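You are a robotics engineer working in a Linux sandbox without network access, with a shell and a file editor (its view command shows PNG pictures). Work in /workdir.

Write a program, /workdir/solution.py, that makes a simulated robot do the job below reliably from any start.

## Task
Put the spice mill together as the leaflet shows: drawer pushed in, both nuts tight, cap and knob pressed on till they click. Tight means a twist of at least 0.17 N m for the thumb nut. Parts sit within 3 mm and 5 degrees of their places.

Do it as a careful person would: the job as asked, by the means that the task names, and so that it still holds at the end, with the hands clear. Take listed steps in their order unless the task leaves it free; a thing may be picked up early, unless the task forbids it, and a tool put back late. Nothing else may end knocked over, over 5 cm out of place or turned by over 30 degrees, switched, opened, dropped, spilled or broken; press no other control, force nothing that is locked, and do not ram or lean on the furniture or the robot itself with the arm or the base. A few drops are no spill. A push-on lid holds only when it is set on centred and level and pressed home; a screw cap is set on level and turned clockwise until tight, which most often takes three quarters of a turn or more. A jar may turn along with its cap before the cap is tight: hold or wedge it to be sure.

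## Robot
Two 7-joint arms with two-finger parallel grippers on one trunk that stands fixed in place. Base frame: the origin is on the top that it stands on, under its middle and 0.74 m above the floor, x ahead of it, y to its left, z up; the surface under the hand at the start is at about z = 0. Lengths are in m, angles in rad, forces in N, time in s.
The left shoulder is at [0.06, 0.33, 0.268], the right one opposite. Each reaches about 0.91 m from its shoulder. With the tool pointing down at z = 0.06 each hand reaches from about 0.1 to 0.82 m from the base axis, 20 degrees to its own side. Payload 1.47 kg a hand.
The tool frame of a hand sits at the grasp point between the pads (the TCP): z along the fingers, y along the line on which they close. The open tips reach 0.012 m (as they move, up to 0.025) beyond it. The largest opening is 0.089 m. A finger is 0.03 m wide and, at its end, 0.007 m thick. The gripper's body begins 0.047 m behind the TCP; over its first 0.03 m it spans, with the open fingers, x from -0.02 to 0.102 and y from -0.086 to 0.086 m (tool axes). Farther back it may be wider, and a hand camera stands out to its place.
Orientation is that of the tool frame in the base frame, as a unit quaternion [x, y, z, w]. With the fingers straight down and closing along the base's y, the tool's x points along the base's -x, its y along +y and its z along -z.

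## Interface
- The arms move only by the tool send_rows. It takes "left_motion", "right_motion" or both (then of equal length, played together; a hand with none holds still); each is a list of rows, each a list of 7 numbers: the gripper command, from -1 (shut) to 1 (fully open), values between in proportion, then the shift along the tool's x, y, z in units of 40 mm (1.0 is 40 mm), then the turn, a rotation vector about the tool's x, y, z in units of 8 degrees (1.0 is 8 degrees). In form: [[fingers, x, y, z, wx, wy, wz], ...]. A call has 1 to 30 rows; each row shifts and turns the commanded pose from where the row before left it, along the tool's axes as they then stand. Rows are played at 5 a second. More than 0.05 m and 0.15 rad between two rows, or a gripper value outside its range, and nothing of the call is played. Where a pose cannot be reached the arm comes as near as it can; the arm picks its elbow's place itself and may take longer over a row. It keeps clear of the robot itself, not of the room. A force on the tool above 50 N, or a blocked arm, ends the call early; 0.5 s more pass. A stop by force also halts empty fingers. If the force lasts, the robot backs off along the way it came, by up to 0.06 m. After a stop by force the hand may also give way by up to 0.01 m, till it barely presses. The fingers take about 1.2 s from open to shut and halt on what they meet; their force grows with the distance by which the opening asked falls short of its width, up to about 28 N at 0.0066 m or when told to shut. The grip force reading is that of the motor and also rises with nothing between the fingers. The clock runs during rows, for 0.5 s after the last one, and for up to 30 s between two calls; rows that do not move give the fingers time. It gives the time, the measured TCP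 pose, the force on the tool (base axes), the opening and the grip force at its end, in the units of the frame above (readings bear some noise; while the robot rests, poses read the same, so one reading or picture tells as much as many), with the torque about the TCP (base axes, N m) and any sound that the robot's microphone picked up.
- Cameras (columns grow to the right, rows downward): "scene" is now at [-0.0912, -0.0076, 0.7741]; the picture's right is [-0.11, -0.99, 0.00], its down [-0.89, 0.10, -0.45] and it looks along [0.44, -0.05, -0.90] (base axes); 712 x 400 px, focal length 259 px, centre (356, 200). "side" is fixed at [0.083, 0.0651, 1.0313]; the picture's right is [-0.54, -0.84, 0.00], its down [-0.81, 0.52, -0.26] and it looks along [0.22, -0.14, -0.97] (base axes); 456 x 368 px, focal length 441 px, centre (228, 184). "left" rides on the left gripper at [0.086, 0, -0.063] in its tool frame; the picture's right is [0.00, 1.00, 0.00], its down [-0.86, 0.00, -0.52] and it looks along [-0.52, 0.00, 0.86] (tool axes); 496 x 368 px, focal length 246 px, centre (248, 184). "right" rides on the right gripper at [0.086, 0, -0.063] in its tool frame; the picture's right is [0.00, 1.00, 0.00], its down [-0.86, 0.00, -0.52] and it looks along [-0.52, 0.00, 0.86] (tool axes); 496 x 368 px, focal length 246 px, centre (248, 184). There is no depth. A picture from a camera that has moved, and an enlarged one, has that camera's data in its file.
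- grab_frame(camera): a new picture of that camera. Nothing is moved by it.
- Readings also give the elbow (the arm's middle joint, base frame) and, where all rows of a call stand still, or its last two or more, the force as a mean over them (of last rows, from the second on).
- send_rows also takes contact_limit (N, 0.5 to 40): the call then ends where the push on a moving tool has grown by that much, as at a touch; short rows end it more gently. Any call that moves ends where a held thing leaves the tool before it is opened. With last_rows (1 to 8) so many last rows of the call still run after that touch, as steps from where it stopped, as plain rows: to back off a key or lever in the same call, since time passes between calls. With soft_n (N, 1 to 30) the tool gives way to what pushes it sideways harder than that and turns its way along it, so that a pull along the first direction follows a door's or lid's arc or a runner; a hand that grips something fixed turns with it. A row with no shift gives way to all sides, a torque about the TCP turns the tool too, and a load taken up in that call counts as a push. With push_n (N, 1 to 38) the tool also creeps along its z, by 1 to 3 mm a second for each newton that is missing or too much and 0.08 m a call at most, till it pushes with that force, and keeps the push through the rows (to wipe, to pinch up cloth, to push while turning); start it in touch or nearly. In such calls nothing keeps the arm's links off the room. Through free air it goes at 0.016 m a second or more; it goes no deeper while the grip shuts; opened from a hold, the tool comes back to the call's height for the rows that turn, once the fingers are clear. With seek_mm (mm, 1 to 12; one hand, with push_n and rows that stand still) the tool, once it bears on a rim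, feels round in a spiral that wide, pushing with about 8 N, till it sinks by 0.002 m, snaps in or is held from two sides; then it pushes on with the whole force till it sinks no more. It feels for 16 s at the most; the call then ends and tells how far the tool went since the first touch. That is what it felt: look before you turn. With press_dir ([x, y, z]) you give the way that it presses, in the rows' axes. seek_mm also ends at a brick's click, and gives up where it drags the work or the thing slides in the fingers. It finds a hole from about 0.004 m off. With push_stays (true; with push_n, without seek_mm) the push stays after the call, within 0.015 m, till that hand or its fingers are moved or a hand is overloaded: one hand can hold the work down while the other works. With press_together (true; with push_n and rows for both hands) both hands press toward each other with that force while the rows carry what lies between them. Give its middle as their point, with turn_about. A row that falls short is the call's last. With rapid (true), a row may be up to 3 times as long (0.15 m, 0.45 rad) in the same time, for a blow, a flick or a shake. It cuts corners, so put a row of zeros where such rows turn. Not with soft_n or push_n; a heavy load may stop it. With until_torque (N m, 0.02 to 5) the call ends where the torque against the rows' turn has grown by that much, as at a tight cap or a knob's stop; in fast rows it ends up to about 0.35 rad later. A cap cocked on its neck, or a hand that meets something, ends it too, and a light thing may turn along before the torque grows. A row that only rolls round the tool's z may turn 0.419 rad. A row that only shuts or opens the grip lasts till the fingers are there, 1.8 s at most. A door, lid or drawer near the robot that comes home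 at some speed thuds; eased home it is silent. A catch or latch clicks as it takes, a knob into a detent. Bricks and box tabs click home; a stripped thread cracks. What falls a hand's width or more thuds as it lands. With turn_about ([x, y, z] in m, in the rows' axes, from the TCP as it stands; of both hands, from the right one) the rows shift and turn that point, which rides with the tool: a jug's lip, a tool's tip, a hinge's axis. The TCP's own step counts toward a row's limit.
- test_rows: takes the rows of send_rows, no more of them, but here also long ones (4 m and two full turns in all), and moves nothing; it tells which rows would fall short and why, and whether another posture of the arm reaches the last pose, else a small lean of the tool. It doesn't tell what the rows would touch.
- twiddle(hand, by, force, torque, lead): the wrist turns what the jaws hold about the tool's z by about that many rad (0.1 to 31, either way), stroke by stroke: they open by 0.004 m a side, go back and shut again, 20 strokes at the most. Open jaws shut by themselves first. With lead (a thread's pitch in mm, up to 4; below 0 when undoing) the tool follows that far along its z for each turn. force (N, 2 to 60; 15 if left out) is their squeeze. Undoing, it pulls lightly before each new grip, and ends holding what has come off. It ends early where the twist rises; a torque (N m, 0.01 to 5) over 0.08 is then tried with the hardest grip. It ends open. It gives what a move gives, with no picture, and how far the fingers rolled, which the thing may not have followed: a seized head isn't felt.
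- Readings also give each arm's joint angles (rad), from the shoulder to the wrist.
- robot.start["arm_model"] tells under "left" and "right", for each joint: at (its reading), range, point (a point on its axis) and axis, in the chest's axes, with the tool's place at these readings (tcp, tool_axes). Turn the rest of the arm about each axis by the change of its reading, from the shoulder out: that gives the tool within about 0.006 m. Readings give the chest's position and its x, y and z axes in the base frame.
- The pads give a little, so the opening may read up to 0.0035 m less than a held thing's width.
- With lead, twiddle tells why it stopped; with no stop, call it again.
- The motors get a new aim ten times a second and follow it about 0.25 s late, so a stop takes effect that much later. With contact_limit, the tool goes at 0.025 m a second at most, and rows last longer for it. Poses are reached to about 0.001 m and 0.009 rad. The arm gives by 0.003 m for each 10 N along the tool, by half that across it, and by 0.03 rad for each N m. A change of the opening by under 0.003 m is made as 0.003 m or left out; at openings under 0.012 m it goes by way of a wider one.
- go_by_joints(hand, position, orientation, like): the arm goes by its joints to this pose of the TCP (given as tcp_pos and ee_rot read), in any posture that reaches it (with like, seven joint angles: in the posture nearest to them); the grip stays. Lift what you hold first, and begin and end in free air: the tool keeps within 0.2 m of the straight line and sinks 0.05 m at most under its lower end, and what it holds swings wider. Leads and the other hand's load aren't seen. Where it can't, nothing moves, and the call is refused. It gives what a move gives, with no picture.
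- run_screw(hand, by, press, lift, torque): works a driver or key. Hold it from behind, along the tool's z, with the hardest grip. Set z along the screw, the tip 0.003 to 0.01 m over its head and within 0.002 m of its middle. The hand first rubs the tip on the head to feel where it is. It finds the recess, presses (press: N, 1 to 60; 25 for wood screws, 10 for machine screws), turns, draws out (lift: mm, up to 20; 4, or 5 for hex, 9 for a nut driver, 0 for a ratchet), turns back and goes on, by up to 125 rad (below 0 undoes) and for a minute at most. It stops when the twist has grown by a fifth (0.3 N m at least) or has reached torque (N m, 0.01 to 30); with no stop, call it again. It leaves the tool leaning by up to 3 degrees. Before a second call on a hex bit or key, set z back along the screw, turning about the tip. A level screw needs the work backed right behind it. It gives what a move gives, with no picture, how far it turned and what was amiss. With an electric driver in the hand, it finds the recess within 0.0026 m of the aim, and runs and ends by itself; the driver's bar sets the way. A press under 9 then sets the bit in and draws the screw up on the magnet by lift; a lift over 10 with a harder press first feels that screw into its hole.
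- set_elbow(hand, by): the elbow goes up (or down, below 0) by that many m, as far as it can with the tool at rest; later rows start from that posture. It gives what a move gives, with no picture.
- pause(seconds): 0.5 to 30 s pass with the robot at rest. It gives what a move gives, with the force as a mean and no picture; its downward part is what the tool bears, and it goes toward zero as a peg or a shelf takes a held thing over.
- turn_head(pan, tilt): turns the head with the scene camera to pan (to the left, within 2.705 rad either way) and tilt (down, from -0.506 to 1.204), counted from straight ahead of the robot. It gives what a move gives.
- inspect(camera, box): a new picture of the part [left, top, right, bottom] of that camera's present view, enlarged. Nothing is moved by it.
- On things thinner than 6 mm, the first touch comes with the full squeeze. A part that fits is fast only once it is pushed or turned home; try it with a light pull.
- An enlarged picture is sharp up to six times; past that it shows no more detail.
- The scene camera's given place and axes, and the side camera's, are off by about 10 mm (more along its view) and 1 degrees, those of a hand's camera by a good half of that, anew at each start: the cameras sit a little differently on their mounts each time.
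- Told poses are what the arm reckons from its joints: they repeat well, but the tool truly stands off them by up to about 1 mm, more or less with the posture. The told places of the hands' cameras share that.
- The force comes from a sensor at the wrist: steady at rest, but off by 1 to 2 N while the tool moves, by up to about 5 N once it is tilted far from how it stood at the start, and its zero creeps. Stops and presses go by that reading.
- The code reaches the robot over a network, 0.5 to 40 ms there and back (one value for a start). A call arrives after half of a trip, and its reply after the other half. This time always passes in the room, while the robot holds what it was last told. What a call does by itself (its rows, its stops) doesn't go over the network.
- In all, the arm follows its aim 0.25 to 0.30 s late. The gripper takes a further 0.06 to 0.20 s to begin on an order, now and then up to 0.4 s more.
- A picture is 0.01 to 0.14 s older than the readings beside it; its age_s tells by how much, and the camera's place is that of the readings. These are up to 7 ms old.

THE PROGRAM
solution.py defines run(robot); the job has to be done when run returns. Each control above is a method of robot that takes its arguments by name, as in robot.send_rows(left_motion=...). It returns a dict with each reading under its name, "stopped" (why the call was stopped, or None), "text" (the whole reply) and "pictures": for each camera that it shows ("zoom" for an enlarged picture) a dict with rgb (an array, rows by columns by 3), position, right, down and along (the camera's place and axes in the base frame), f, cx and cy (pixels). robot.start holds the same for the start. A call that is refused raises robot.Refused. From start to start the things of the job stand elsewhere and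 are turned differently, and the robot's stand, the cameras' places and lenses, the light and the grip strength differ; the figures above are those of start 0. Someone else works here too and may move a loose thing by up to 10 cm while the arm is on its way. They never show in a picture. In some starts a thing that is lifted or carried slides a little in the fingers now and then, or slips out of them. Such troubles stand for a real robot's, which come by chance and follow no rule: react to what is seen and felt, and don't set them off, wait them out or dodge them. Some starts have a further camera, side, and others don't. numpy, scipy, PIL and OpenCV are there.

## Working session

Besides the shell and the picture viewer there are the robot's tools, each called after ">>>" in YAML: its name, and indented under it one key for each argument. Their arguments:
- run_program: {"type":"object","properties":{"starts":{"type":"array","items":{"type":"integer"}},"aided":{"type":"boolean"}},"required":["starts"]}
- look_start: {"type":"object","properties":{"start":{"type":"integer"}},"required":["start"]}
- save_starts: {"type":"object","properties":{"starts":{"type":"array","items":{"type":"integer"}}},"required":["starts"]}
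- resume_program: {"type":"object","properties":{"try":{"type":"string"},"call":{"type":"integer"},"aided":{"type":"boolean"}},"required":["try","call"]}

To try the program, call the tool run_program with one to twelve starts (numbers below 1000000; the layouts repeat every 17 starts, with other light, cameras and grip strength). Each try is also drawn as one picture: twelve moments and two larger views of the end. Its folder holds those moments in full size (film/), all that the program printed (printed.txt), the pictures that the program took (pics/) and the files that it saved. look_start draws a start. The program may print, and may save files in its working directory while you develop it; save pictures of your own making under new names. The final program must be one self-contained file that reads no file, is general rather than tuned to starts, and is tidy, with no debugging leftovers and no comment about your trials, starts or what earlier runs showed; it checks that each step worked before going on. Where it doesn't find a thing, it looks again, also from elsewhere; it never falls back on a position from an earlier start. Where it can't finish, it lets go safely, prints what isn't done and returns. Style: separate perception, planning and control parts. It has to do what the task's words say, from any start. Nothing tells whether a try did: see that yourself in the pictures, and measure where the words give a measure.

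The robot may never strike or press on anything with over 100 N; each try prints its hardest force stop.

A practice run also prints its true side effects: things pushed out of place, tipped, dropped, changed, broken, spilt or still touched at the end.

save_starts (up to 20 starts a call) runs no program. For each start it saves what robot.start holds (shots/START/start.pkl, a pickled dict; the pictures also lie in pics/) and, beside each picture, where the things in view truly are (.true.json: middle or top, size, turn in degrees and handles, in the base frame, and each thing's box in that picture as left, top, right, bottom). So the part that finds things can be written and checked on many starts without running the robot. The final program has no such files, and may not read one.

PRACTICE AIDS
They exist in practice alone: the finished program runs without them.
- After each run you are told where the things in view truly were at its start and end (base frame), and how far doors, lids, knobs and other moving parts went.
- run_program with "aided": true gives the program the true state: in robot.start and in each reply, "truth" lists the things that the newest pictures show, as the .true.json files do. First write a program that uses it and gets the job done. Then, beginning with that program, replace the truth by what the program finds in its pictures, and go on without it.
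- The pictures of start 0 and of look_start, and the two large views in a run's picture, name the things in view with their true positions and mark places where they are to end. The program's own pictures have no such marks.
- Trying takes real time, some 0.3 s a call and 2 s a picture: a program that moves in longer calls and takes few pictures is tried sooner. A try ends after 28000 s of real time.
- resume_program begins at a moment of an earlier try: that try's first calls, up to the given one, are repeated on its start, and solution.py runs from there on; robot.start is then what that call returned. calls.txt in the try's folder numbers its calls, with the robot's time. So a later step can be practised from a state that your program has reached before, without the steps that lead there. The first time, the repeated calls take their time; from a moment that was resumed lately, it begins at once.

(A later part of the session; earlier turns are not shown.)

```bash
cd /workdir; cat src/q_lookout.py src/r_job.py
```

```text
# ======================================================================================
# Control: looking
# ======================================================================================
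SEEN = 0.4  # the agreement from which a thing counts as seen
HEAD_TILT = 1.12


class Lookout:
    """Takes the cameras where they are needed, and keeps the scene up to date."""

    def __init__(self, rig, mover):
        self.rig, self.mover, self.planner, self.scene = rig, mover, mover.planner, mover.scene
        self.mill_lost, self.set_ups = False, 0

    def overview(self, overlooks):
        """Wide views of the table: the head's, then the hands'."""
        for hand in self.rig.hands.values():
            self.mover.park(hand)
        views = [self.rig.head_view(HEAD_TILT)]
        for side, overlook in itertools.product(SIDES, overlooks):
            self.mover.travel(self.planner.in_the_open(side, *overlook))
            views.append(self.rig.wide_view(side))
        return views

    def close_views(self, thing, margin, sides=(SIDES, SIDES)):
        views = []
        for choice in sides:
            if stance := self.planner.viewpoint(thing, [view.pose.p for view in views], choice):
                views.append(self.mover.travel(stance).look(thing.corners, margin))
        if not views:
            raise Setback(f"no camera can get near the {thing.kind.name}")
        return views

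    def calibrate(self, hand):
        """Learn how the hand's camera sits, from its own fingers."""
        before, tries = dict(vars(hand.camera)), []
        for stance in filter(None, (self.planner.over_board(hand.side, along) for along in (0.2, 0.11, 0.27))):
            self.mover.travel(stance)
            sightings = []
            for opening in (55 * MM, 20 * MM):
                hand.set_opening(opening)
                fingers = Thing.of(Kind("fingers", finger_mesh(hand.opening), (0, 0, 0), 15), hand.pose)
                view = hand.look(fingers.corners, 3 * MM)
                view.body = []
                sightings.append((fingers, view))
            vars(hand.camera).update(before)
            tries.append((calibrate_on_fingers(hand.camera, sightings), dict(vars(hand.camera))))
            if tries[-1][0] > 0.72:
                break
        vars(hand.camera).update(max(tries, key=lambda entry: entry[0], default=(0, before))[1])

    def set_up(self):
        """Find what stands on the table, and correct the cameras by it."""
        scene, hands = self.scene, list(self.rig.hands.values())
        scene.__init__()
        for camera in [self.rig.head] + [hand.camera for hand in hands]:
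            camera.__init__(*camera.doubt[::3])
        self.set_ups += 1
        head, *views = wide = self.overview(OVERLOOKS[:self.set_ups])
        frame = list(scene.fixed)
        board = self.required(find_level(CUTTING_BOARD, views, frame), "board")
        balance_colours(wide, board, frame)
        scene.fixed.append(board)
        for hand in hands[::-1]:
            self.calibrate(hand)
        case = self.required(find_level(CASE, views, scene.things), "case")
        scene.mill.append(case)
        board.pose = self.required(find_level(CUTTING_BOARD, views, frame + [case], [board.middle]), "board").pose
        aim_camera(head, [case, board], frame)
        scene.fixed += filter(None, find_surroundings(board, wide, scene.things))

        close = self.close_views(case, 15 * MM, [["left"], ["left"], ["right"], ["right"]])
        doubt = level_doubt(0.01, 0.05)
        adjust([(case, close + views, doubt, 0.6 * MM), (board, views, doubt, 0.6 * MM)], scene.things, 8 * MM,
               [hand.camera for hand in hands])
        face_case(case, close, scene.without(case))
        self.required(agreement(case, close, scene.things)[0] > SEEN, "case")
        adjust([(thing, [head], np.repeat([0.3 * MM, 0.001], 3), 0.3 * MM) for thing in (case, board)], scene.things,
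               6 * MM, [self.rig.head])
        adjust([(thing, wide, doubt, 0.5 * MM) for thing in scene.fixed[len(frame):]], scene.things, 6 * MM)
        self.find_parts(wide)

    @staticmethod
    def required(found, name):
        if not found:
            raise Setback(f"the {name} was not found")
        return found

    def find_parts(self, views, sought=None, barred=()):
        """Look in the views for all parts that are not accounted for; most thoroughly for the one sought."""
        for kind in SEARCH_ORDER:
            for _ in range(sum(s.kind is kind for s in SEATS) - sum(t.kind is kind for t in self.scene.things)):
                thing = find_part(kind, views, self.scene.things, kind is sought, barred if kind is sought else ())
                if thing and agreement(thing, views, self.scene.things)[0] > 0.3:
                    self.scene.loose.append(thing)

    def review(self, overlooks=OVERLOOKS[:1], sought=None, barred=()):
        """Look the table over again: follow the mill, forget what is gone and find what is missing."""
        scene, views = self.scene, self.overview(overlooks)
        mill = scene.whole_mill()
        adjust([(mill, views, level_doubt(5 * MM, 0.05), 0.5 * MM)], scene.fixed, 6 * MM)
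        if self.mill_lost or agreement(mill, views, scene.fixed + scene.loose)[0] < SEEN:
            mill = self.required(find_level(mill.kind, views, scene.fixed), "mill")
            face_case(mill, views, scene.fixed)
            scene.move_mill(mill.pose)
            self.mill_lost = False
        shares = [agreement(thing, views, scene.things) for thing in scene.loose]
        scene.loose = [thing for thing, (share, length) in zip(scene.loose, shares) if share > SEEN or length < 0.02]
        self.find_parts(views, sought, barred)

    def examine(self, thing):
        """Fit a loose part from close by; forget it if it is not there."""
        views = self.close_views(thing, 12 * MM + 0.5 * thing.kind.radius)
        if refit_part(thing, views, self.scene.without(thing)) < SEEN:
            self.scene.loose.remove(thing)
        return thing in self.scene.loose

    def get(self, kind, near):
        """A loose part of the kind, seen from close by. If there is none it is sought, each time from more places."""
        barred = []
        for search in range(5):
            if search:
                self.review(OVERLOOKS[:search], kind if search > 1 else None, barred if search < 4 else ())
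            for thing in sorted((t for t in self.scene.loose if t.kind is kind), key=lambda t: norm(t.middle - near)):
                spot = thing.pose(kind.lump)
                if self.examine(thing):
                    return thing
                barred.append(spot)
        raise Setback(f"the {kind.name} was not found")

    def confirm(self, hand, thing):
        """See from the hand that is about to take a part that it is still there, and just where."""
        view, others, before = hand.look(thing.corners, 10 * MM), self.scene.without(thing), thing.pose
        is_level = abs(before.R[2, 2]) > 0.9999
        doubt = level_doubt(MM, 0.02) if is_level else doubt_about(thing, thing.middle, [0.7 * MM] * 3, [0.02] * 3)
        adjust([(thing, [view], doubt, 0.2 * MM)], others, 2 * MM)
        share, length = agreement(thing, [view], others)
        if share < 0.8 * SEEN and length > 0.02:
            self.scene.loose.remove(thing)
            raise Setback(f"the {thing.kind.name} is no longer where it was")

    def check_load(self, hand):
        """See how the part lies in the fingers."""
        held = hand.held
        if refit_load(held, hand.pose, hand.look(held.corners, 8 * MM), self.scene.things) < 0.7 * SEEN:
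            raise Setback(f"the {held.kind.name} does not lie well in the fingers")
        hand.load = Thing.of(held.kind, hand.pose.inverse() * held.pose)

    def check_mill(self, hand):
        """See from this hand just where the mill stands."""
        view = hand.look(np.vstack([thing.corners for thing in self.scene.mill]), 5 * MM)
        pose, share = sight_mill(self.scene, view, self.scene.fixed + self.scene.loose + ([hand.held] if hand.load else []))
        if share < 0.8 * SEEN:
            self.mill_lost = True
            raise Setback("the mill is no longer where it was")
        self.scene.move_mill(pose)

    def inspect_mill(self, *parts):
        """Fit parts of the mill anew, against the rest of it. Returns the agreement of the first."""
        scene, views = self.scene, self.close_views(parts[0], 40 * MM)
        rest = copy.copy(scene)
        rest.mill = [thing for thing in scene.mill if thing not in parts[:1] or thing is scene.case]
        for view in views:
            pose, share = sight_mill(rest, view, scene.fixed + scene.loose + [t for t in parts[:1] if t not in rest.mill])
            if share > SEEN and view is views[0]:
                scene.move_mill(pose)
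            elif share > SEEN:
                view.told = scene.case.pose * pose.inverse() * view.told
        for thing in parts:
            if thing.kind is SPINDLE:
                doubt = np.r_[[0.2 * MM] * 3, 0.03, 0.03, 1e-3]
            else:
                doubt = doubt_about(thing, thing.middle, [2 * MM] * 3, [0.04] * 3)
            if thing.kind.tips:
                adjust([(thing, views, doubt, 0.15 * MM)], scene.things, 4 * MM)
        return agreement(parts[0], views, scene.things)[0]
# ======================================================================================
# The job
# ======================================================================================
LEAD, TIGHT, TIGHT_ENOUGH = 1 * MM, 0.235, 0.195  # the nuts' thread, and their twists in N m
TRIES = 7


class Job:
    def __init__(self, robot):
        self.rig, self.scene = Rig(robot), Scene()
        self.planner = Planner({side: hand.chain for side, hand in self.rig.hands.items()}, self.scene)
        self.mover = Mover(self.rig, self.planner)
        self.lookout = Lookout(self.rig, self.mover)

    def steps(self):
        drawer, spindle, ring, hopper, first_nut, second_nut, wheel, crank, cap, knob = SEATS
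        return [("look the table over", self.lookout.set_up),
                ("turn the case to face the robot", self.turn_case),
                ("put the drawer in", self.mount, drawer),
                ("push the drawer home", self.push_drawer, drawer),
                ("put the spindle in", self.mount, spindle),
                ("put the burr ring in", self.mount, ring),
                ("put the hopper on", self.mount, hopper),
                ("start the first nut", self.mount, first_nut),
                ("tighten the first nut", self.tighten, first_nut),
                ("start the second nut", self.mount, second_nut),
                ("tighten the second nut", self.tighten, second_nut),
                ("put the setting wheel on", self.mount, wheel),
                ("put the crank on", self.mount_crank, crank),
                ("put the cap on", self.mount, cap),
                ("press the cap till it clicks", self.press_cap),
                ("put the knob on", self.mount, knob),
                ("press the knob till it clicks", self.pinch_knob)]

    def run(self):
        steps = self.steps()
        while steps and self.attempt(*steps[0]):
            steps.pop(0)
        self.stand_clear()
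        print("Not done: " + "; ".join(step[0] for step in steps) if steps else "The spice mill is put together.")

    def attempt(self, name, step, *arguments):
        """Do a step; after a setback come clear and try again."""
        for tried in range(TRIES):
            try:
                if tried:
                    self.mover.come_clear()
                if self.lookout.mill_lost:
                    self.lookout.review()
                step(*arguments)
                self.planner.barred = []
                return True
            except Setback as setback:
                print(f"Trying to {name}: {setback}.")
        return False

    def stand_clear(self):
        for _ in range(3):
            try:
                self.mover.come_clear()
                for hand in self.rig.hands.values():
                    self.mover.park(hand)
                    hand.set_opening(WIDEST)
                return
            except Setback as setback:
                print(f"Trying to stand clear: {setback}.")

    # ---- Getting hold of parts

    def take(self, thing, transfer):
        hand = self.mover.travel(transfer.take)
        self.lookout.confirm(hand, thing)
        self.mover.pick(hand, thing, transfer.grasp)
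        return hand

    def shift(self, thing, sweep=(), leeway=0.0):
        """Lay a part on a free spot, upright if that can be done; tells whether there was a way."""
        self.planner.leeway = leeway
        transfer = self.planner.shifting(thing, True, sweep) or self.planner.shifting(thing, False, sweep)
        self.planner.leeway = 0.0
        if transfer:
            self.take(thing, transfer)
            self.mover.put_down(transfer.leave)
        return bool(transfer)

    def clear(self, sweep, keep=None, also_free=()):
        """Move loose parts out of a sweep."""
        for thing in self.planner.in_the_way(sweep, [thing for thing in self.scene.loose if thing is not keep]):
            if self.lookout.examine(thing) and self.planner.in_the_way(sweep, [thing]):
                if not any(self.shift(thing, [*sweep, *also_free], leeway) for leeway in (0.0, 2 * MM)):
                    raise Setback(f"the {thing.kind.name} is in the way and cannot be taken")

    def plan_mounting(self, thing, seat):
        """A transfer of the part to its seat; or None, once things lie better for the next try."""
        for leeway in (0.0, 2 * MM):
            self.planner.leeway = leeway
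            transfer = self.planner.mounting(thing, seat)
            self.planner.leeway = 0.0
            if transfer or self.shift(thing, (), leeway):
                return transfer
        if self.planner.barred:
            self.planner.barred = []
            return None
        for other in sorted(self.scene.loose, key=lambda other: norm(other.middle - thing.middle))[1:3]:
            if norm(other.middle - thing.middle) < 0.12 and self.lookout.examine(other) and self.shift(other):
                return None
        raise Setback(f"there is no way to take the {thing.kind.name}")

    def fetch(self, seat):
        """Take up the part for a seat, with the way there cleared. Returns the hand and its stance at the seat."""
        for _ in range(6):
            thing = self.lookout.get(seat.kind, self.scene.place_of(seat).p)
            if transfer := self.plan_mounting(thing, seat):
                sweep = self.planner.sweep(transfer.leave, transfer.grasp.load(seat.kind))
                self.clear(sweep, thing, self.planner.sweep(transfer.take))
                return self.take(thing, transfer), transfer.leave
        raise Setback(f"the {seat.kind.name} cannot be brought to lie well")

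    # ---- Putting parts on

    def present(self, hand, seat, stance):
        """Hold the load before its seat and look at both. Returns the tool's pose that sets it on."""
        for _ in range(3):
            self.mover.travel(stance)
            self.lookout.check_load(hand)
            self.lookout.check_mill(hand)
            grasp = Grasp(hand.load.pose.inverse(), hand.width)
            tool = min((self.scene.place_of(seat) * level(seat.short, yaw) * grasp.pose for yaw in seat.yaws),
                       key=lambda pose: norm(stance.tool.step_to(pose)[3:]))
            off = stance.tool.step_to(tool)
            if norm(off[:3]) < 7 * MM + norm(seat.short) * (seat.kind is not DRAWER) and norm(off[3:]) < 8 * DEG:
                return tool
            stance = self.planner.seating(seat, hand.side, grasp, self.planner.rooms(self.scene.things)[hand.side])
        raise Setback(f"the {seat.kind.name} keeps sliding in the fingers")

    def set_on(self, hand, seat, tool):
        way = self.scene.place_of(seat).R @ (seat.way - seat.short)
        out, mover = unit(way), self.mover
        if seat.kind is HOPPER:
            over_studs = tool.raised(22 * MM)
            led = self.scene.on_spindle(over_studs * hand.load.pose) * hand.load.pose.inverse()
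            hand.feel(led.shifted(way - 22 * MM * EZ), 4, 5 * MM)
            mover.work_in(hand, led, out, overrun=0)
            hand.feel(over_studs)
        else:
            hand.feel(tool.shifted(way), 4, 5 * MM)
        if seat.kind is DRAWER:
            mover.work_in(hand, tool, out, limit=4, slack=2 * MM, overrun=0)
        elif seat.kind is KNOB:
            mover.work_in(hand, tool, out, limit=2, slack=2 * MM, overrun=0)
        else:
            mover.work_in(hand, tool, out)
        if seat.kind is NUT:
            self.start_thread(hand)
        if seat.kind is CAP:
            self.rig.sounds = ""
            hand.feel(hand.pose.raised(-9 * MM), 16, 1.5 * MM)
            hand.nudge(4 * MM * EZ)

    def start_thread(self, hand):
        """Turn the nut on its stud under a light push, and pull to see that the thread has caught."""
        axis, roll, first = hand.held.pose.p, min(hand.stance.roll, 3.9), hand.aim.raised(-0.6 * MM)
        hand.follow([first.turned(-angle * EZ, axis).raised(-angle * LEAD / (2 * np.pi)) for angle in np.arange(0, roll, 0.13)])
        hand.nudge(MM * EZ)
        if not hand.feel(hand.pose.raised(3 * MM), 2.5, MM):
            raise Setback("the nut's thread has not caught")
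        hand.nudge(-0.7 * MM * EZ)

    def mount(self, seat):
        hand, stance = self.fetch(seat)
        for tries_left in (2, 1, 0):
            tool = self.present(hand, seat, stance)
            try:
                self.set_on(hand, seat, tool)
                break
            except Setback:
                if not hand.load or not tries_left:
                    raise
                stance = hand.stance
                self.mover.withdraw(hand)
        thing = self.mover.release(hand, self.scene.mill)
        if seat.kind is not DRAWER:
            self.verify(thing, seat, norm(seat.short))

    def verify(self, thing, seat, short=0.0):
        """See that a part sits at its seat, or at most so far short of it. If not, it counts as loose again."""
        spindle = [self.scene.first(SPINDLE)] if seat.kind in (RING, HOPPER, WHEEL, CRANK) else []
        crank = [self.scene.first(CRANK)] if seat.kind in (CAP, KNOB) else []
        share = self.lookout.inspect_mill(thing, *spindle, *crank)
        off = self.scene.place_of(seat).local(thing.pose.p)
        if share < 0.7 * SEEN or norm(off[:2]) > 3 * MM or off[2] > short + 2.5 * MM or thing.pose.tilt > 7 * DEG:
            self.scene.mill.remove(thing)
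            self.scene.loose.append(thing)
            raise Setback(f"the {seat.kind.name} is not seen at its place")

    # ---- The steps that are more than putting on

    def turn_case(self):
        """Turn the case on the board if its front faces away, so that the drawer cannot go in."""
        for _ in range(3):
            if self.planner.drawer_can_go_in(self.scene.case.pose):
                return
            stance = self.lookout.required(self.planner.turning_case(), "way to turn the case")
            self.clear(stance.sweep)
            hand = self.mover.travel(stance)
            self.lookout.check_mill(hand)
            self.mover.close_in(hand, self.scene.case.pose * stance.grasp.pose)
            self.mover.grip(hand, stance.grasp.width)
            self.lookout.mill_lost = True
            hand.nudge(5.5 * MM * EZ, 2 * MM)
            for tool, _ in stance.sweep[1:]:
                hand.follow(hand.line(Pose(np.r_[tool.p[:2], hand.aim.p[2]], tool.R), 5 * MM, 0.07))
            hand.feel(hand.pose.raised(-8 * MM), 12, 1.5 * MM)
            self.scene.move_mill(level(np.r_[(hand.pose * stance.grasp.pose.inverse()).p[:2], CASE.floor],
                                       (hand.pose * stance.grasp.pose.inverse()).yaw))
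            hand.stance = Stance(hand.side, hand.pose, stance.way, hand.joints, stance.opening)
            self.mover.withdraw(hand)
            self.lookout.mill_lost = self.lookout.inspect_mill(self.scene.case) < SEEN
        raise Setback("the case does not come round")

    def push_drawer(self, seat):
        stance, drawer = self.lookout.required(self.planner.pushing(), "way to the drawer"), self.scene.first(DRAWER)
        self.clear(self.planner.sweep(stance))
        hand = self.mover.travel(stance)
        inward = -unit(stance.way[0])
        if hand.feel(stance.poses[1], 4, 4 * MM):
            raise Setback("the hand met something on its way")
        for _ in range(3):
            if hand.feel(stance.tool.shifted(-4 * MM * inward), 6, 3 * MM):
                continue
            hand.feel(stance.tool.shifted(4 * MM * inward), 3, 1.5 * MM)
            break
        left = (stance.tool.p - hand.pose.p) @ inward
        drawer.pose = self.scene.place_of(seat).shifted(-max(left, 0) * inward)
        self.mover.withdraw(hand)
        share = self.lookout.inspect_mill(drawer)
        if share < 0.7 * SEEN or (self.scene.place_of(seat).p - drawer.pose.p) @ inward > 2 * MM:
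            raise Setback("the drawer is not home")

    def tighten(self, seat):
        """Run the nut down stroke by stroke, then turn it on in small steps till it is tight."""
        nut = min((t for t in self.scene.mill if t.kind is NUT), key=lambda t: norm(t.pose.p - self.scene.place_of(seat).p))
        stance = self.planner.screwing(seat, nut)
        hand, width = self.mover.travel(stance), HANDLES[NUT][0].width
        self.lookout.check_mill(hand)
        place = self.scene.place_of(seat)

        def begin_stroke():
            nut.pose = place.raised(np.clip(nut.pose.p[2] - place.p[2], 0, seat.short[2]))
            return Pose(nut.pose.p + (11 * MM + tip_reach(width)) * EZ, stance.tool.R)

        self.mover.close_in(hand, begin_stroke())
        for _ in range(int(9 * 2 * np.pi / stance.roll) + 1):
            self.mover.grip(hand, width)
            first = hand.joints[6]
            stopped = hand.roll(stance.roll, until_torque=0.1)
            turned = hand.joints[6] - first
            nut.pose = nut.pose.raised(-turned * LEAD / (2 * np.pi))
            hand.set_opening(stance.opening)
            hand.roll(-turned)
            hand.move(begin_stroke())
            if stopped:
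                break
        calm, twist = hand.torque[2], 0.0
        self.mover.grip(hand, width)
        for _ in range(10):
            hand.roll(8 * DEG, 4 * DEG)
            twist = max(twist, hand.torque[2] - calm)
            if twist > TIGHT:
                break
        self.mover.withdraw(hand)
        self.lookout.inspect_mill(nut)
        if twist < TIGHT_ENOUGH or nut.pose.p[2] - place.p[2] > 2.5 * MM:
            raise Setback("the nut is not tight")

    def square_spindle(self):
        """Bring the spindle's square in line with the case: each grip turns it into the fingers' line once it is near."""
        spindle = self.scene.first(SPINDLE)
        yaws = self.scene.case.pose.yaw + np.arange(4) * np.pi / 2
        stance = self.planner.gripping(spindle.pose(SPINDLE_SQUARE - 4 * MM * EZ), 7 * MM, yaws, [spindle], [9 * MM])
        hand = self.mover.travel(stance)
        self.lookout.check_mill(hand)
        self.mover.close_in(hand, self.scene.on_spindle(stance.tool))
        sense = -np.sign(hand.joints[6])
        hand.roll(sense * 90 * DEG)
        for _ in range(6):
            hand.roll(-sense * 15 * DEG)
            hand.set_opening(0)
            hand.set_opening(stance.opening)
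        self.mover.withdraw(hand)

    def mount_crank(self, seat):
        self.square_spindle()
        self.mount(seat)

    def clicks(self):
        return self.rig.sounds.count("snap") - self.rig.sounds.count("pop")

    def press_cap(self, clicks=1):
        """Press on the cap with shut fingers, unless it has clicked."""
        if self.clicks() < clicks:
            cap = self.scene.first(CAP)
            stance = self.planner.gripping(cap.pose(18 * MM * EZ), 0, np.arange(12) * 30 * DEG, [cap], [0])
            hand = self.mover.travel(stance)
            self.mover.close_in(hand, stance.tool)
            hand.feel(stance.tool.raised(-15 * MM), 27, 1.5 * MM)
            self.mover.withdraw(hand)
        if self.clicks() < clicks:
            raise Setback("the cap has not clicked")

    def pinch_knob(self):
        """Squeeze the knob onto the crank, which could not bear a push from above, and turn the crank to its place."""
        crank, knob, case = self.scene.first(CRANK), self.scene.first(KNOB), self.scene.case
        stance = self.planner.pinching(crank, knob)
        hand = self.mover.travel(stance)
        self.mover.close_in(hand, stance.tool)
        self.mover.grip(hand, KNOB_STACK)
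        off = wrap(case.pose.yaw - crank.pose.yaw) * EZ
        if norm(off) > DEG:
            hand.follow(hand.line(hand.aim.turned(off, crank.pose.p), 3 * MM))
            crank.pose = crank.pose.turned(off)
        knob.pose = self.scene.place_of(SEATS[-1])
        self.mover.withdraw(hand)
        self.lookout.inspect_mill(crank, knob)
        if "pop" in self.rig.sounds:
            self.press_cap(2)
        if self.clicks() < 2:
            raise Setback("the knob has not clicked")
        if abs(wrap(case.pose.yaw - crank.pose.yaw)) > 3 * DEG:
            raise Setback("the crank does not point along the case")


def run(robot):
    Job(robot).run()
```

```bash
cd /workdir; cat src/k_kinematics.py src/l_room.py src/m_grasps.py
```

```text
# ======================================================================================
# Planning: kinematics
# ======================================================================================
def pointing_down(camera_side, pitch=0.0):
    """Tool axes with the camera toward an azimuth; a positive pitch raises the camera."""
    return turn(camera_side * EZ) @ np.diag([1.0, -1.0, -1.0]) @ turn(pitch * EY)


class Chain:
    """The joints of one arm."""

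    def __init__(self, model, chest):
        self.at, self.limits = np.array(model["at"]), np.array(model["range"])
        self.points = chest(model["point"])
        self.axes = np.array([unit(chest.R @ axis) for axis in model["axis"]])
        self.tool = chest * Pose(model["tcp"], orthonormal(np.array(model["tool_axes"]).T))
        self.skews = np.cross(np.eye(3)[None], self.axes[:, None])
        self.squares = self.skews @ self.skews

    def forward(self, joints):
        """The tool's pose, and a point on each joint's axis with that axis."""
        by = (joints - self.at)[:, None, None]
        turns = np.eye(3) + np.sin(by) * self.skews + (1 - np.cos(by)) * self.squares
        shifts = self.points - np.einsum("ijk,ik->ij", turns, self.points)
        R, p = np.eye(3), np.zeros(3)
        points, axes = np.empty((7, 3)), np.empty((7, 3))
        for i in range(7):
            points[i], axes[i] = R @ self.points[i] + p, R @ self.axes[i]
            p, R = p + R @ shifts[i], R @ turns[i]
        return Pose(p, R) * self.tool, points, axes

    def limbs(self, joints):
        """The links from the shoulder to the gripper, each as its two ends and its radius."""
        tool, points, axes = self.forward(joints)
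        shoulder = points[0] - np.sign(points[0, 1]) * 55 * MM * axes[1]
        forearm = points[4] + axes[4] * (axes[4] @ (points[3] - points[4])) * 0.75
        knees = [points[0] - 70 * MM * EZ, shoulder, points[0] + 0.7 * (points[2] - points[0]), points[3], forearm,
                 points[4], points[6] - 70 * MM * tool.R[:, 2], tool([0, 0, -0.13])]
        return list(zip(knees, knees[1:], np.array([56, 56, 58, 58, 52, 52, 45]) * MM))

    def follow(self, pose, joints, swivel=None, margin=0.14):
        """Joint angles near the given ones that reach the pose, or None."""
        weights = np.array([1, 1, 1, 0.3, 0.3, 0.3])
        low, high = self.limits[:, 0] + margin, self.limits[:, 1] - margin
        for count in range(40):
            tool, points, axes = self.forward(joints)
            error = np.r_[pose.p - tool.p, cv2.Rodrigues(pose.R @ tool.R.T)[0].ravel()] * weights
            jacobian = np.hstack([cross(axes, tool.p - points), axes]).T * weights[:, None]
            inverse = jacobian.T @ np.linalg.inv(jacobian @ jacobian.T + 1e-5 * np.eye(6))
            step = inverse @ error
            if swivel is not None and count < 25:
                step += (np.eye(7) - inverse @ jacobian)[2] * (swivel - joints[2])
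            moved = np.clip(joints + step * min(1, 0.4 / max(np.abs(step).max(), 1e-9)), low, high)
            joints, change = moved, np.abs(moved - joints).max()
            if change < 2e-3:
                break
        return joints if norm(error) < 1.5 * MM else None

    def solve(self, pose):
        """Joint angles with the elbow up and the wrist least twisted that reach the pose, or None."""
        wrist = pose.p - 0.15 * pose.R[:, 2] - self.points[0]
        if norm(wrist) > 0.77:
            return None
        found = []
        for twist, bend in ((0, 1.2), (1.4, 1.4), (-1.4, 1.4), (0, -0.6))[:1 if pose.R[2, 2] < -0.85 else 4]:
            seed = np.array([azimuth(wrist) * self.axes[0, 2], -0.2, 0, 2.1, twist, bend, 0])
            tool, _, axes = self.forward(seed)
            side = turn_between(pose.R[:, 2], tool.R[:, 2]) @ pose.R[:, 0]
            seed[6] = np.clip(np.arctan2(cross(tool.R[:, 0], side) @ axes[6], tool.R[:, 0] @ side), -2.8, 2.8)
            found.append(self.follow(pose, seed, swivel=0.0))
        return min((q for q in found if q is not None), key=lambda q: abs(q[2]) + abs(q[4]), default=None)

    def body(self, joints):
        """Things that stand for the arm's links."""
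        return [Thing(Mesh(cylinder(radius / MM, -0.6 * radius / MM, (norm(end - start) + 0.6 * radius) / MM, ROBOT, sides=8)),
                      Pose(start, turn_between(EZ, end - start + 1e-9 * EZ))) for start, end, radius in self.limbs(joints)]
# ======================================================================================
# Planning: room for the hand and the arm
# ======================================================================================
class Boxes:
    """A hand as boxes in the tool's frame: six for the fingers, then its body, and last what it holds."""

    def __init__(self, opening, load=None):
        half, tip = opening / 2 / MM, tip_reach(opening) / MM
        body = [((-16, 16), (s * half, s * (half + 24)), (-47, tip - 40)) for s in (-1, 1)]
        body += [((-20, 20), (-50 - 0.82 * half, 50 + 0.82 * half), (-110, -47)), ((-37, 37), (-50, 50), (-170, -70)),
                 ((20, 102), (-28, 28), (-100, -47)), ((-55, -20), (-35, 35), (-125, -85))]
        if load is not None:
            body.append(np.c_[load.cloud.min(0), load.cloud.max(0)] / MM)
        self.ranges = np.sort(np.array(finger_boxes(opening) + body, float)) * MM
        middles, halves = self.ranges.mean(2), np.ptp(self.ranges, axis=2) / 2
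        self.corners = middles[:, None] + CUBE * halves[:, None]
        self.middles, self.halves = (a.T[..., None].astype(np.float32) for a in (middles, halves))
        self.needs = np.where(np.arange(len(middles)) < 6, 1 * MM, 3 * MM).astype(np.float32)[:, None]
        low, high = self.corners.min((0, 1))[:, None], self.corners.max((0, 1))[:, None]
        self.middle, self.half = ((low + high) / 2).astype(np.float32), ((high - low) / 2 + 3 * MM).astype(np.float32)

    def gaps(self, tool, points, enough):
        """Which of the points may be nearer to the boxes than enough, and how far they are beyond what is needed."""
        points = (tool.R.T @ points.T - (tool.p @ tool.R)[:, None]).astype(np.float32)
        near = np.flatnonzero(np.logical_and.reduce(abs(points - self.middle) < self.half + enough))
        gaps = abs(points.take(near, 1)[:, None] - self.middles) - self.halves
        return near, (np.maximum(np.maximum(gaps[0], gaps[1]), gaps[2]) - self.needs).min(0)

    def gap(self, tool, points, enough=8 * MM):
        return float(self.gaps(tool, points, enough)[1].min(initial=enough))

    def body(self, tool):
        """A thing that stands for the gripper's body."""
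        return Thing(Mesh(*(block(*box / MM, ROBOT) for box in self.ranges[6:12])), tool)


@functools.lru_cache(256)
def empty_hand(opening):
    return Boxes(opening)


class Room:
    """The things that a hand must keep clear of, as points sorted into cells."""
    CELL = 16 * MM

    def __init__(self, things):
        self.boards = [thing for thing in things if thing.kind is CUTTING_BOARD]
        self.points = np.vstack([thing.cloud for thing in things if thing.kind is not CUTTING_BOARD])
        self.tree, self.out_of_reach = cKDTree(self.points), set()
        cells = np.floor(self.points / self.CELL).astype(int)
        _, firsts, self.cell_of = np.unique(cells @ [1, 1000, 1000000], return_index=True, return_inverse=True)
        self.cells = (cells[firsts] + 0.5) * self.CELL

    def for_hand(self, tool, boxes, enough=8 * MM):
        """The room that the hand has to spare; below zero it collides. The tips may go close to the ground."""
        corners = tool(boxes.corners)
        heights = (corners[..., 2] - ground(corners, self.boards)).min(1)
        if heights[:6].min() < 0.6 * MM or heights[6:].min() < 4 * MM:
            return -1.0
        near, gaps = boxes.gaps(tool, self.cells, enough + 0.87 * self.CELL)
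        close = np.zeros(len(self.cells), bool)
        close[near[gaps < enough + 0.87 * self.CELL]] = True
        return min(heights[6:].min() - 4 * MM, boxes.gap(tool, self.points.compress(close[self.cell_of], 0), enough))

    def for_arm(self, chain, joints):
        """The room that the links from the elbow on have to spare."""
        balls = np.vstack([np.linspace(np.r_[start, radius], np.r_[end, radius], 6)
                           for start, end, radius in chain.limbs(joints)[3:]])
        gaps = np.minimum(self.tree.query(balls[:, :3], distance_upper_bound=0.1)[0], balls[:, 2] - BOARD_TOP)
        return (gaps - balls[:, 3]).min() - 5 * MM


def swept_gap(sweep, points):
    """The least gap between the points and a sweep, which is a list of tool poses with their boxes."""
    return min((boxes.gap(tool, points) for tool, boxes in sweep), default=np.inf)
# ======================================================================================
# Planning: where parts can be held
# ======================================================================================
class Handle:
    """An upright patch on which the pads may bear, in mm. The fingers close across it at each of its yaws."""

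    def __init__(self, width, zs, xs=(0, 0), at=(0, 0, 0), yaws=range(0, 360, 15), cost=0.0):
        self.width, self.at, self.yaws, self.cost = width * MM, np.array(at) * MM, np.array(yaws) * DEG, cost
        self.patch = np.array([(x, 0, z) for x in np.linspace(*xs, 5) for z in np.linspace(*zs, 25)]) * MM

    def holds(self):
        """Tool poses, before the yaw, in which the pads cover enough of the patch; each with its cost."""
        middle = self.patch.mean(0)
        for R in (pointing_down(0, pitch * DEG) for pitch in range(-180, 180, 15)):
            x, _, z = ((self.patch - middle) @ R).T
            for tips in np.arange(z.max() + 7 * MM, z.min() + 4.9 * MM, -max(MM, np.ptp(z) / 10)):
                for aside in np.array([0, 5, -5, 9, -9]) * MM:
                    held = (abs(x - aside) < 13.5 * MM) & (z < tips - 1.4 * MM) & (z > tips - 37 * MM)
                    extent = np.hypot(np.ptp(x[held]), np.ptp(z[held])) if held.any() else 0
                    if extent > 4 * MM:
                        cost = (max(0, 1 - extent / (14 * MM)) + abs(aside) / (40 * MM)
                                + np.hypot(x[held].mean(), z[held].mean()) / (60 * MM))
                        yield Pose(middle + R @ [aside, 0, tips - tip_reach(self.width)], R), self.cost + cost


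HANDLES = {
    DRAWER: [Handle(width, (14, 33), xs=(-12, 12), at=(x, 18, 0), yaws=(90, 270), cost=cost)
             for width, x, cost in ((80, 0, 0), (5.2, 37.4, 1.5), (5.2, -37.4, 1.5))],
    SPINDLE: [Handle(10, (50, 86)), Handle(34, (4, 11), cost=4)],
    RING: [Handle(55, (16.5, 24.5)), Handle(40.7, (0.5, 15), cost=0.5)],
    HOPPER: [Handle(22.6, (40, 51.5)), Handle(67.6, (0.5, 15), cost=1)],
    NUT: [Handle(23.4, (10.5, 21)), Handle(15.7, (0.5, 10), cost=0.7)],
    WHEEL: [Handle(32.8, (0.5, 7.8))],
    CRANK: [Handle(22, (0.5, 11.5)), Handle(8, (8, 24), at=(82, 0, 0), cost=2)],
    CAP: [Handle(20, (0.5, 15.5))],
    KNOB: [Handle(29.7, (25.5, 34)), Handle(19.8, (1, 19))],
}


class Grasp:
    """The tool's pose in a part's frame. Grasps of one family differ only by a spin that does not show."""

    def __init__(self, pose, width, family=None):
        self.pose, self.width, self.family = pose, width, family

    def load(self, kind):
        """The part in the tool's frame."""
        return Thing.of(kind, self.pose.inverse())


@functools.cache
def grasp_table(kind):
    """All grasps of a kind, as arrays of places, turns, widths, costs and families."""
    rows = []
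    for handle in HANDLES[kind]:
        spins = [level(handle.at, yaw) for yaw in handle.yaws]
        for pose, cost in handle.holds():
            first, fits = len(rows), None
            for k, tool in enumerate(spin * pose for spin in spins):
                if fits is None or not kind.is_round:
                    fits = empty_hand(handle.width + 3 * MM).gap(tool, kind.mesh.cloud) >= 0
                if fits:
                    rows.append((tool.p, tool.R, handle.width, cost, first + k * (not kind.is_round)))
    return [np.array(column) for column in zip(*rows)]


def safe_tilt(kind):
    """How far a part may lean as it is let go, and still rock onto its foot."""
    foot = kind.mesh.points[kind.mesh.points[:, 2] < 0.1 * MM]
    return min(0.5 * np.arctan2(np.ptp(foot[:, :2], axis=0).min() / 2, kind.mesh.middle[2]), 20 * DEG)
```

```bash
cd /workdir; cat src/n_planner.py
```

```text
# ======================================================================================
# Planning: what a hand is to do
# ======================================================================================
SIDES = {"left": 1, "right": -1}
LENS, SIGHT = np.array([86, 0, -63]) * MM, turn(-27 * DEG * EY) @ EZ
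KNOB_STACK = 48 * MM
LIFT = [0.015 * EZ, 0.04 * EZ, 0.075 * EZ]
# Where the left hand surveys the table from: its place, its camera's side and its pitch in degrees.
OVERLOOKS = [((0.40, 0.20, 0.38), 0, 8), ((0.36, 0.27, 0.36), -90, 15), ((0.30, 0.08, 0.36), -30, -5)]


def looking_at(point, distance, camera_side, pitch):
    R = pointing_down(camera_side, pitch)
    return Pose(point - R @ (LENS + distance * SIGHT), R)


def cheapest(options, plan, patience=24):
    """The cheapest of the first plans that are found. An option is a cost and the planning function's arguments."""
    best = None
    for cost, *arguments in sorted(options, key=lambda option: option[0]):
        if patience == 0 or best and cost >= best.cost:
            break
        if found := plan(*arguments):
            found, patience = copy.copy(found), patience - 1
            found.cost += cost
            best = found if not best or found.cost < best.cost else best
    return best


class Stance:
    """How an arm brings its tool to a pose: from the last of the offsets of its way, where it has these joints."""

    def __init__(self, side, tool, way, joints, opening=None, cost=0.0):
        self.side, self.tool, self.way, self.joints = side, tool, way, joints
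        self.opening, self.cost = opening, cost

    @property
    def poses(self):
        return [self.tool] + [self.tool.shifted(offset) for offset in self.way]

    @property
    def start(self):
        return self.poses[-1]


class Transfer:
    """A grasp, the stance in which it is taken, and the stance in which the part is let go."""

    def __init__(self, grasp, take, leave):
        self.grasp, self.take, self.leave, self.cost = grasp, take, leave, take.cost + leave.cost


class Planner:
    def __init__(self, chains, scene):
        self.chains, self.scene = chains, scene
        self.rests = {side: self.in_the_open(side, (0.27, 0.5, 0.38), 0, 0) for side in SIDES}
        resting = {side: chains[side].body(rest.joints) + [empty_hand(WIDEST).body(rest.tool)]
                   for side, rest in self.rests.items()}
        self.arms = {side: resting[other] + [Thing(Mesh(cylinder(72, -80, 75, ROBOT)), Pose(chains[side].points[0]))]
                     for side, other in itertools.permutations(SIDES)}
        self.barred, self.leeway, self.busy = [], 0.0, None

    def in_the_open(self, side, place, camera_side, pitch):
        """A stance high over the table, given as for the left arm."""
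        tool = Pose(np.array(place) * [1, SIDES[side], 1], pointing_down(SIDES[side] * camera_side * DEG, pitch * DEG))
        return Stance(side, tool, [], self.chains[side].solve(tool))

    def bar(self, stance):
        """Rule out a stance that did not work, and those close to it."""
        self.barred.append((stance.side, stance.tool))

    def rooms(self, things):
        return {side: Room(things + self.arms[side]) for side in SIDES}

    def strain(self, side, p, R):
        """How awkward tool poses are for an arm."""
        out = (p - 0.15 * R[..., 2] - self.chains[side].points[0])[..., :2]
        reach = np.linalg.norm(out, axis=-1)
        return (4 * (reach - 0.42) ** 2 + 0.1 * (1 - dots(out, R[..., :2, 0]) / reach) + 2.2 * (1 + R[..., 2, 2])
                + 0.15 * (side != self.busy))

    def reach(self, side, tool, way, room):
        """The stance for a tool pose and its way, if the arm can take it."""
        if any(side == other and norm(tool.step_to(pose) * np.repeat([1, 0.06], 3)) < 0.025 for other, pose in self.barred):
            return None
        key = side, *np.rint(np.r_[tool.p * 60, tool.R.ravel() * 8, np.ravel(way) * 60])
        if key in room.out_of_reach:
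            return None
        chain = self.chains[side]
        joints, cost = chain.solve(tool), 0.0
        for offset in [0 * EZ, *way]:
            joints = joints if joints is None else chain.follow(tool.shifted(offset), joints)
            if joints is None or room.for_arm(chain, joints) < 0:
                room.out_of_reach.add(key)
                return None
            cost = max(cost, 0.15 * abs(joints[4]) + 3 * max(0, 0.4 - abs(joints[5])) + max(0, joints[3] - 2.75) * 3)
        return Stance(side, tool, way, joints, cost=cost)

    def stance(self, side, tool, way, width, room, gripped=(), spares=(16 * MM, 8 * MM)):
        """The stance in which the fingers open and shut on something of a width, if there is room for it."""
        shut = room.for_hand(tool, empty_hand(width))
        if shut < -self.leeway:
            return None
        gaps = {}
        for opening in (min(width + spare, WIDEST) for spare in spares):
            gap, boxes = shut, empty_hand(opening)
            for pose in (tool.shifted(offset) for offset in [0 * EZ, *way]):
                if gap >= -self.leeway:
                    gap = min([gap, room.for_hand(pose, boxes)] + [boxes.gap(pose, thing.cloud) for thing in gripped])
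            gaps[opening] = gap
            if gap > 3 * MM:
                break
        opening = max(gaps, key=gaps.get)
        stance = self.reach(side, tool, way, room) if gaps[opening] >= -self.leeway else None
        if stance:
            stance.opening = opening
            stance.cost += 1.5 * max(0, 1 - gaps[opening] / (7 * MM)) ** 2
        return stance

    def transfer(self, thing, leaving, upright):
        """The best way to take a thing such that leaving(side, grasp) finds a stance to let it go in."""
        places, turns, widths, costs, families = grasp_table(thing.kind)
        p, R = thing.pose(places), thing.pose.R @ turns
        low = p[:, 2] + R[:, 2, 2] * tip_reach(widths) - abs(R[:, 2, 0]) * 15.6 * MM - abs(R[:, 2, 1]) * widths / 2
        floor = ground(thing.corners, self.scene.fixed).min()
        likely = np.flatnonzero((R[:, 2, 2] < -0.38) & (abs(R[:, 2, 1]) < 0.5) & (low > floor))
        rooms, leaves = self.rooms(self.scene.without(thing)), {}
        lifts = (0.015, 0.04, 0.075 if thing.middle[2] < CASE_TOP else 0.11)

        def plan(side, k):
            grasp = Grasp(Pose(places[k], turns[k]), widths[k], (side, families[k]))
            if leaves.get(grasp.family, True) is None:
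                return None
            tool = thing.pose * grasp.pose
            up = unit(EZ - tool.R[2, 1] * tool.R[:, 1])
            take = self.stance(side, tool, [up * lift for lift in lifts], grasp.width, rooms[side], [thing])
            if take and grasp.family not in leaves:
                leaves[grasp.family] = leaving(side, grasp)
            return take and leaves[grasp.family] and Transfer(grasp, take, leaves[grasp.family])

        costs = costs[likely] + (R[likely, 2, 1] / 0.25) ** 2 + upright * (1 + turns[likely, 2, 2])
        return cheapest([(cost, side, k) for side in SIDES for cost, k in
                         zip(costs + self.strain(side, p[likely], R[likely]), likely)], plan, 40)

    def seating(self, seat, side, grasp, room):
        """The stance in which a held part is let go at its seat."""
        place, short = self.scene.place_of(seat), seat.short * (seat.kind is DRAWER)
        if seat.kind is NUT and (grasp.pose.R[2, 2] > -0.98 or norm(grasp.pose.p[:2]) > 7 * MM):
            return None
        way = [place.R @ (seat.way - short) * share for share in (0.25, 0.5, 1)]
        way.append(way[-1] + 0.04 * EZ)

        def plan(pose, tool):
            part = [] if seat.kind is DRAWER else [Thing.of(seat.kind, pose)]
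            stance = self.stance(side, tool, way, grasp.width, room, part, (12 * MM, 8 * MM))
            if stance and seat.kind is NUT:
                stance.roll = self.free_roll(stance, place.p, room)
                stance.cost += 1 - 0.15 * stance.roll + norm(grasp.pose.p[:2]) / (5 * MM)
                return stance if stance.roll > 1.5 else None
            return stance

        poses = [place * level(short, yaw) for yaw in seat.yaws]
        return cheapest([(self.strain(side, tool.p, tool.R), pose, tool)
                         for pose in poses if (tool := pose * grasp.pose).R[2, 2] < 0.1], plan, 8)

    def free_roll(self, stance, axis, room):
        """How far the tool can turn clockwise about the upright through a point."""
        most = 2.7 - stance.joints[6]
        for angle in np.arange(0.2, most, 0.2):
            if room.for_hand(stance.tool.turned(-angle * EZ, axis), empty_hand(stance.opening)) < 0:
                return angle - 0.2
        return most

    def screwing(self, seat, nut):
        """The stance in which the upright tool begins a stroke on a nut that is at its seat."""
        rooms, handle = self.rooms(self.scene.without(nut)), HANDLES[NUT][0]
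        grasp = Grasp(Pose((11 * MM + tip_reach(handle.width)) * EZ, pointing_down(0)), handle.width)
        return cheapest([(0, side) for side in SIDES], lambda side: self.seating(seat, side, grasp, rooms[side]))

    def seat_rooms(self):
        """The rooms at the mill, once whatever lies loose in the way is cleared."""
        return self.rooms(self.scene.fixed + self.scene.mill)

    def mounting(self, thing, seat):
        rooms = self.seat_rooms()
        return self.transfer(thing, lambda side, grasp: self.seating(seat, side, grasp, rooms[side]), True)

    def sweep(self, stance, load=None):
        """What the hand and its load pass through in a stance."""
        boxes = Boxes(stance.opening, load)
        return [(pose, boxes) for pose in stance.poses]

    def in_the_way(self, sweep, things):
        return [thing for thing in things if thing.kind is not CUTTING_BOARD and swept_gap(sweep, thing.cloud) < 4 * MM]

    def free_spots(self, thing, sweep):
        """Level places in easy reach where a thing can lie clear of all else and of a sweep, each with its cost."""
        others, offsets = self.scene.without(thing), thing.mesh.points - thing.mesh.middle
        radius = max(np.linalg.norm(offsets[:, :2], axis=1).max(), offsets[:, 2].max())
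        spots = np.array([(x, y, 0) for x in np.arange(0.13, 0.55, 0.015) for y in np.arange(-0.45, 0.45, 0.015)])
        around = np.array([heading(angle) for angle in np.arange(8) * np.pi / 4])
        heights = ground(spots[:, None] + around * (radius + 8 * MM), others)
        spots[:, 2] = heights[:, 0]
        points = Room(others).points
        gaps, far = (cKDTree(points[(points[:, 2] > low) & (points[:, 2] < 0.13), :2]).query(spots[:, :2])[0]
                     for low in (-1, 0.07))
        reach = np.max([-abs(np.linalg.norm((spots - chain.points[0])[:, :2], axis=1) - 0.36)
                        for chain in self.chains.values()], 0)
        costs = (2 * np.maximum(0, 1 - (gaps - radius) / 0.05) ** 2 + 2 * np.maximum(0, 1 - far / 0.13) ** 2
                 + 20 * reach ** 2 + 0.5 * np.linalg.norm(spots - thing.middle, axis=1) + 0.3 * (spots[:, 2] < BOARD_TOP))
        shape = np.vstack([around * share * (radius + 0.015) + z * EZ
                           for share in (0.5, 1) for z in np.linspace(0.005, 2 * radius, 3)])
        found = []
        for k in np.argsort(costs):
            if (np.ptp(heights[k]) == 0 and gaps[k] > radius + 0.012 and spots[k, 2] < CASE_TOP
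                    and all(norm(spots[k] - spot) > 0.028 for _, spot in found) and swept_gap(sweep, spots[k] + shape) > 0):
                found.append((costs[k], spots[k]))
                if len(found) == 24:
                    break
        return found

    def setting_down(self, kind, side, grasp, upright, spots, room):
        """The stance in which a held part is set down on one of the spots, upright or else on its side."""
        def askew(pitch):
            tilt = Pose(R=pointing_down(0, pitch) @ grasp.pose.R.T).tilt
            return tilt / safe_tilt(kind) if upright else abs(tilt - (97 if kind is SPINDLE else 90) * DEG) / (12 * DEG)

        options = []
        for pitch in np.arange(-30, 61, 5) * DEG:
            part = Thing.of(kind, Pose(R=pointing_down(0, pitch)) * grasp.pose.inverse())
            tool = Pose(-np.r_[part.middle[:2], part.cloud[:, 2].min()], pointing_down(0, pitch))
            heights = tool(empty_hand(grasp.width).corners)[..., 2].min(1)
            drop = max(0, MM - heights[:6].min(), 6 * MM - heights[6:].min())
            if askew(pitch) <= 1 and drop < (6 if upright else 12) * MM:
                tools = [(cost, level(spot + drop * EZ, yaw) * tool) for cost, spot in spots for yaw in np.arange(12) * 30 * DEG]
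                options += [(cost + askew(pitch) ** 2 + drop / (4 * MM) + self.strain(side, pose.p, pose.R), pose)
                            for cost, pose in tools]
        return cheapest(options, lambda tool: self.stance(side, tool, LIFT, grasp.width, room,
                                                          [Thing.of(kind, tool * grasp.pose.inverse())]), 3)

    def shifting(self, thing, upright, sweep):
        """A transfer that leaves the thing on a free spot."""
        spots, rooms = self.free_spots(thing, sweep), self.rooms(self.scene.without(thing))
        return self.transfer(thing, lambda side, grasp: self.setting_down(thing.kind, side, grasp, upright, spots, rooms[side]), upright)

    def pushing(self):
        """The stance in which shut fingers have pushed the drawer home by its knob."""
        seat, rooms = SEATS[0], self.rooms(self.scene.fixed + [self.scene.case])
        place = self.scene.place_of(seat)
        tips, back = place(np.array([0, -30.3 - 15.6, 7]) * MM), place.R @ (seat.short * EY - 0.012 * EY)
        tools = [Pose(tips + tip_reach(0) * EZ, pointing_down(place.yaw + turned)) for turned in (np.pi / 2, -np.pi / 2)]
        return cheapest([(self.strain(side, tool.p, tool.R), side, tool) for side in SIDES for tool in tools],
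                        lambda side, tool: self.stance(side, tool, [back, back + 0.08 * EZ], 0, rooms[side], spares=[0]))

    def gripping(self, point, width, yaws, gripped, spares=(16 * MM, 8 * MM)):
        """The stance of an upright tool whose tips shut about a point, with the camera toward one of the yaws."""
        rooms = self.rooms(self.scene.without(*gripped))
        tools = [Pose(point + tip_reach(width) * EZ, pointing_down(yaw)) for yaw in yaws]
        return cheapest([(self.strain(side, tool.p, tool.R), side, tool) for side in SIDES for tool in tools],
                        lambda side, tool: self.stance(side, tool, [0.02 * EZ, 0.06 * EZ], width, rooms[side], (), spares))

    def pinching(self, crank, knob):
        """The stance of a level tool with one finger under the crank's end and the other over the knob."""
        rooms, options = self.rooms(self.scene.without(crank, knob)), []
        frame = level(crank.pose.p, crank.pose.yaw)
        for side, angle, sense in itertools.product(SIDES, np.arange(-90, 91, 15) * DEG, (1, -1)):
            y, z = sense * EZ, -frame.R @ heading(angle)
            middle = frame([CRANK_PIN[0], 0, KNOB_STACK / 2 - MM]) - z * (tip_reach(KNOB_STACK) - 13 * MM)
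            options.append((0.3 * angle ** 2, side, Pose(middle, np.c_[cross(y, z), y, z])))

        def plan(side, tool):
            way = [-tool.R[:, 2] * 0.025, -tool.R[:, 2] * 0.055, -tool.R[:, 2] * 0.055 + 0.09 * EZ]
            return self.stance(side, tool, way, KNOB_STACK, rooms[side], [crank, knob], [18 * MM])

        return cheapest(options, plan)

    def drawer_can_go_in(self, case):
        """Whether, with the case at a pose, a hand has room to put the drawer in and to pinch the knob on."""
        trial = copy.copy(self)
        trial.scene = copy.copy(self.scene)
        trial.scene.mill, trial.scene.loose, trial.barred = [Thing.of(CASE, case)], [], []
        rooms = trial.seat_rooms()
        grasps = [Grasp(Pose((0, 0.014, 0.013 + tip_reach(0.08)), pointing_down(s * np.pi / 2)), 0.08) for s in (1, -1)]
        stances = [(grasp, trial.seating(SEATS[0], side, grasp, rooms[side])) for side in SIDES for grasp in grasps]
        return (any(stance and not self.in_the_way(self.sweep(stance, grasp.load(DRAWER)), self.scene.fixed)
                    for grasp, stance in stances)
                and trial.pinching(*(Thing.of(seat.kind, case * Pose(seat.place)) for seat in (SEATS[-3], SEATS[-1]))))

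    def turning_case(self):
        """The stance in which the case is gripped to turn its front to the robot, and the sweep of that turn."""
        case, rooms = self.scene.case, self.rooms(self.scene.fixed)
        inward = unit((self.scene.first(CUTTING_BOARD).pose.p - case.pose.p) * EX)

        def plan(side, grasp, shift, angle):
            moved = case.pose.shifted(shift)
            path = [case.pose] + [moved.turned(angle * share * EZ) for share in np.linspace(0, 1, 19)]
            tools = [pose * grasp.pose for pose in path]
            boxes = Boxes(grasp.width, grasp.load(CASE))
            sweep = [(tool, boxes) for tool in tools]
            if self.in_the_way(sweep, self.scene.fixed):
                return None
            stance = self.reach(side, tools[0], [0.02 * EZ, 0.07 * EZ], rooms[side])
            joints = stance and stance.joints
            for tool in tools:
                joints = joints if joints is None else self.chains[side].follow(tool, joints, swivel=0.0, margin=0.25)
            if joints is None or not self.drawer_can_go_in(path[-1]):
                return None
            stance.opening, stance.grasp, stance.sweep = grasp.width + 9 * MM, grasp, sweep
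            return stance

        grasps = [Grasp(Pose((0, edge * 0.037, 0.067 + tip_reach(0.043)), pointing_down(camera)), 0.043)
                  for edge in (1, -1) for camera in (0, np.pi)]
        facing = wrap(-np.pi / 2 - case.pose.yaw)
        shifts = [inward * x + EY * y for x in (0, 0.015, 0.03, 0.045) for y in (0, 0.02, -0.02)]
        return cheapest([(10 * norm(shift) + 0.1 * abs(angle + off) + abs(off), side, grasp, shift, angle + off)
                         for side in SIDES for grasp in grasps for shift in shifts for off in (0, 0.5, -0.5)
                         for angle in (facing, facing - np.sign(facing) * 2 * np.pi) if abs(angle) < 4], plan, 3)

    def over_board(self, side, along):
        """A stance in which the hand's camera sees its fingers against the board."""
        R, point = pointing_down(0, 25 * DEG), self.scene.first(CUTTING_BOARD).middle + [-0.02, SIDES[side] * along, 0]
        return self.reach(side, Pose(point + R @ unit(LENS) * 0.2, R), [], self.rooms(self.scene.things)[side])

    def viewpoint(self, thing, earlier, sides=SIDES):
        """A stance from which a hand's camera sees a thing well, and from elsewhere than the earlier eyes."""
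        others, rooms = self.scene.without(thing), self.rooms(self.scene.things)
        boxes, middle = empty_hand(WIDEST), thing.middle
        points = thing.pose(thing.mesh.surface(30)[0])
        options = []
        for side, yaw, pitch, far in itertools.product(sides, np.arange(16) * np.pi / 8, (-12, 5, 22), (0, 0.07)):
            tool = looking_at(middle, max(0.19, 2.8 * thing.mesh.radius) + far, yaw, pitch * DEG)
            alike = max((unit(tool(LENS) - middle) @ unit(eye - middle) for eye in earlier), default=0)
            options.append((self.strain(side, tool.p, tool.R) + 5 * far + 0.01 * pitch + 0.12 + 3 * max(alike, 0) ** 4, side, tool))

        def plan(side, tool):
            stance = self.reach(side, tool, [], rooms[side]) if rooms[side].for_hand(tool, boxes, 20 * MM) > 15 * MM else None
            if stance:
                stance.cost += 4 * (met_behind(tool(LENS), points, others)[0] < -2 * MM).mean()
            return stance

        return cheapest(options, plan, 20)

    def route(self, side, joints, boxes, stance):
        """How far to rise here and over the stance for the joints to go straight between; the joints there."""
        chain, room = self.chains[side], Room(self.scene.things + self.arms[side])
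        rises = (0, 0.04, 0.08, 0.14, 0.2)
        here, there = ({rise: chain.follow(chain.forward(q)[0].raised(rise), q, margin=0.03) for rise in rises}
                       for q in (joints, stance.joints))

        def is_free(a, b):
            steps = int(max(np.abs(b - a)[:4].max() / 0.03, np.abs(b - a).max() / 0.12)) + 2
            for share in np.linspace(0, 1, steps)[1:-1]:
                q = a + (b - a) * share
                needed = min(15 * MM, 3 * MM * min(share, 1 - share) * steps)
                if room.for_hand(chain.forward(q)[0], boxes, 20 * MM) < needed or room.for_arm(chain, q) < 0:
                    return False
            return True

        for up, down in sorted(itertools.product(rises, rises), key=sum):
            if here[up] is not None and there[down] is not None and is_free(here[up], there[down]):
                return up, down, there[down]
        return None
```

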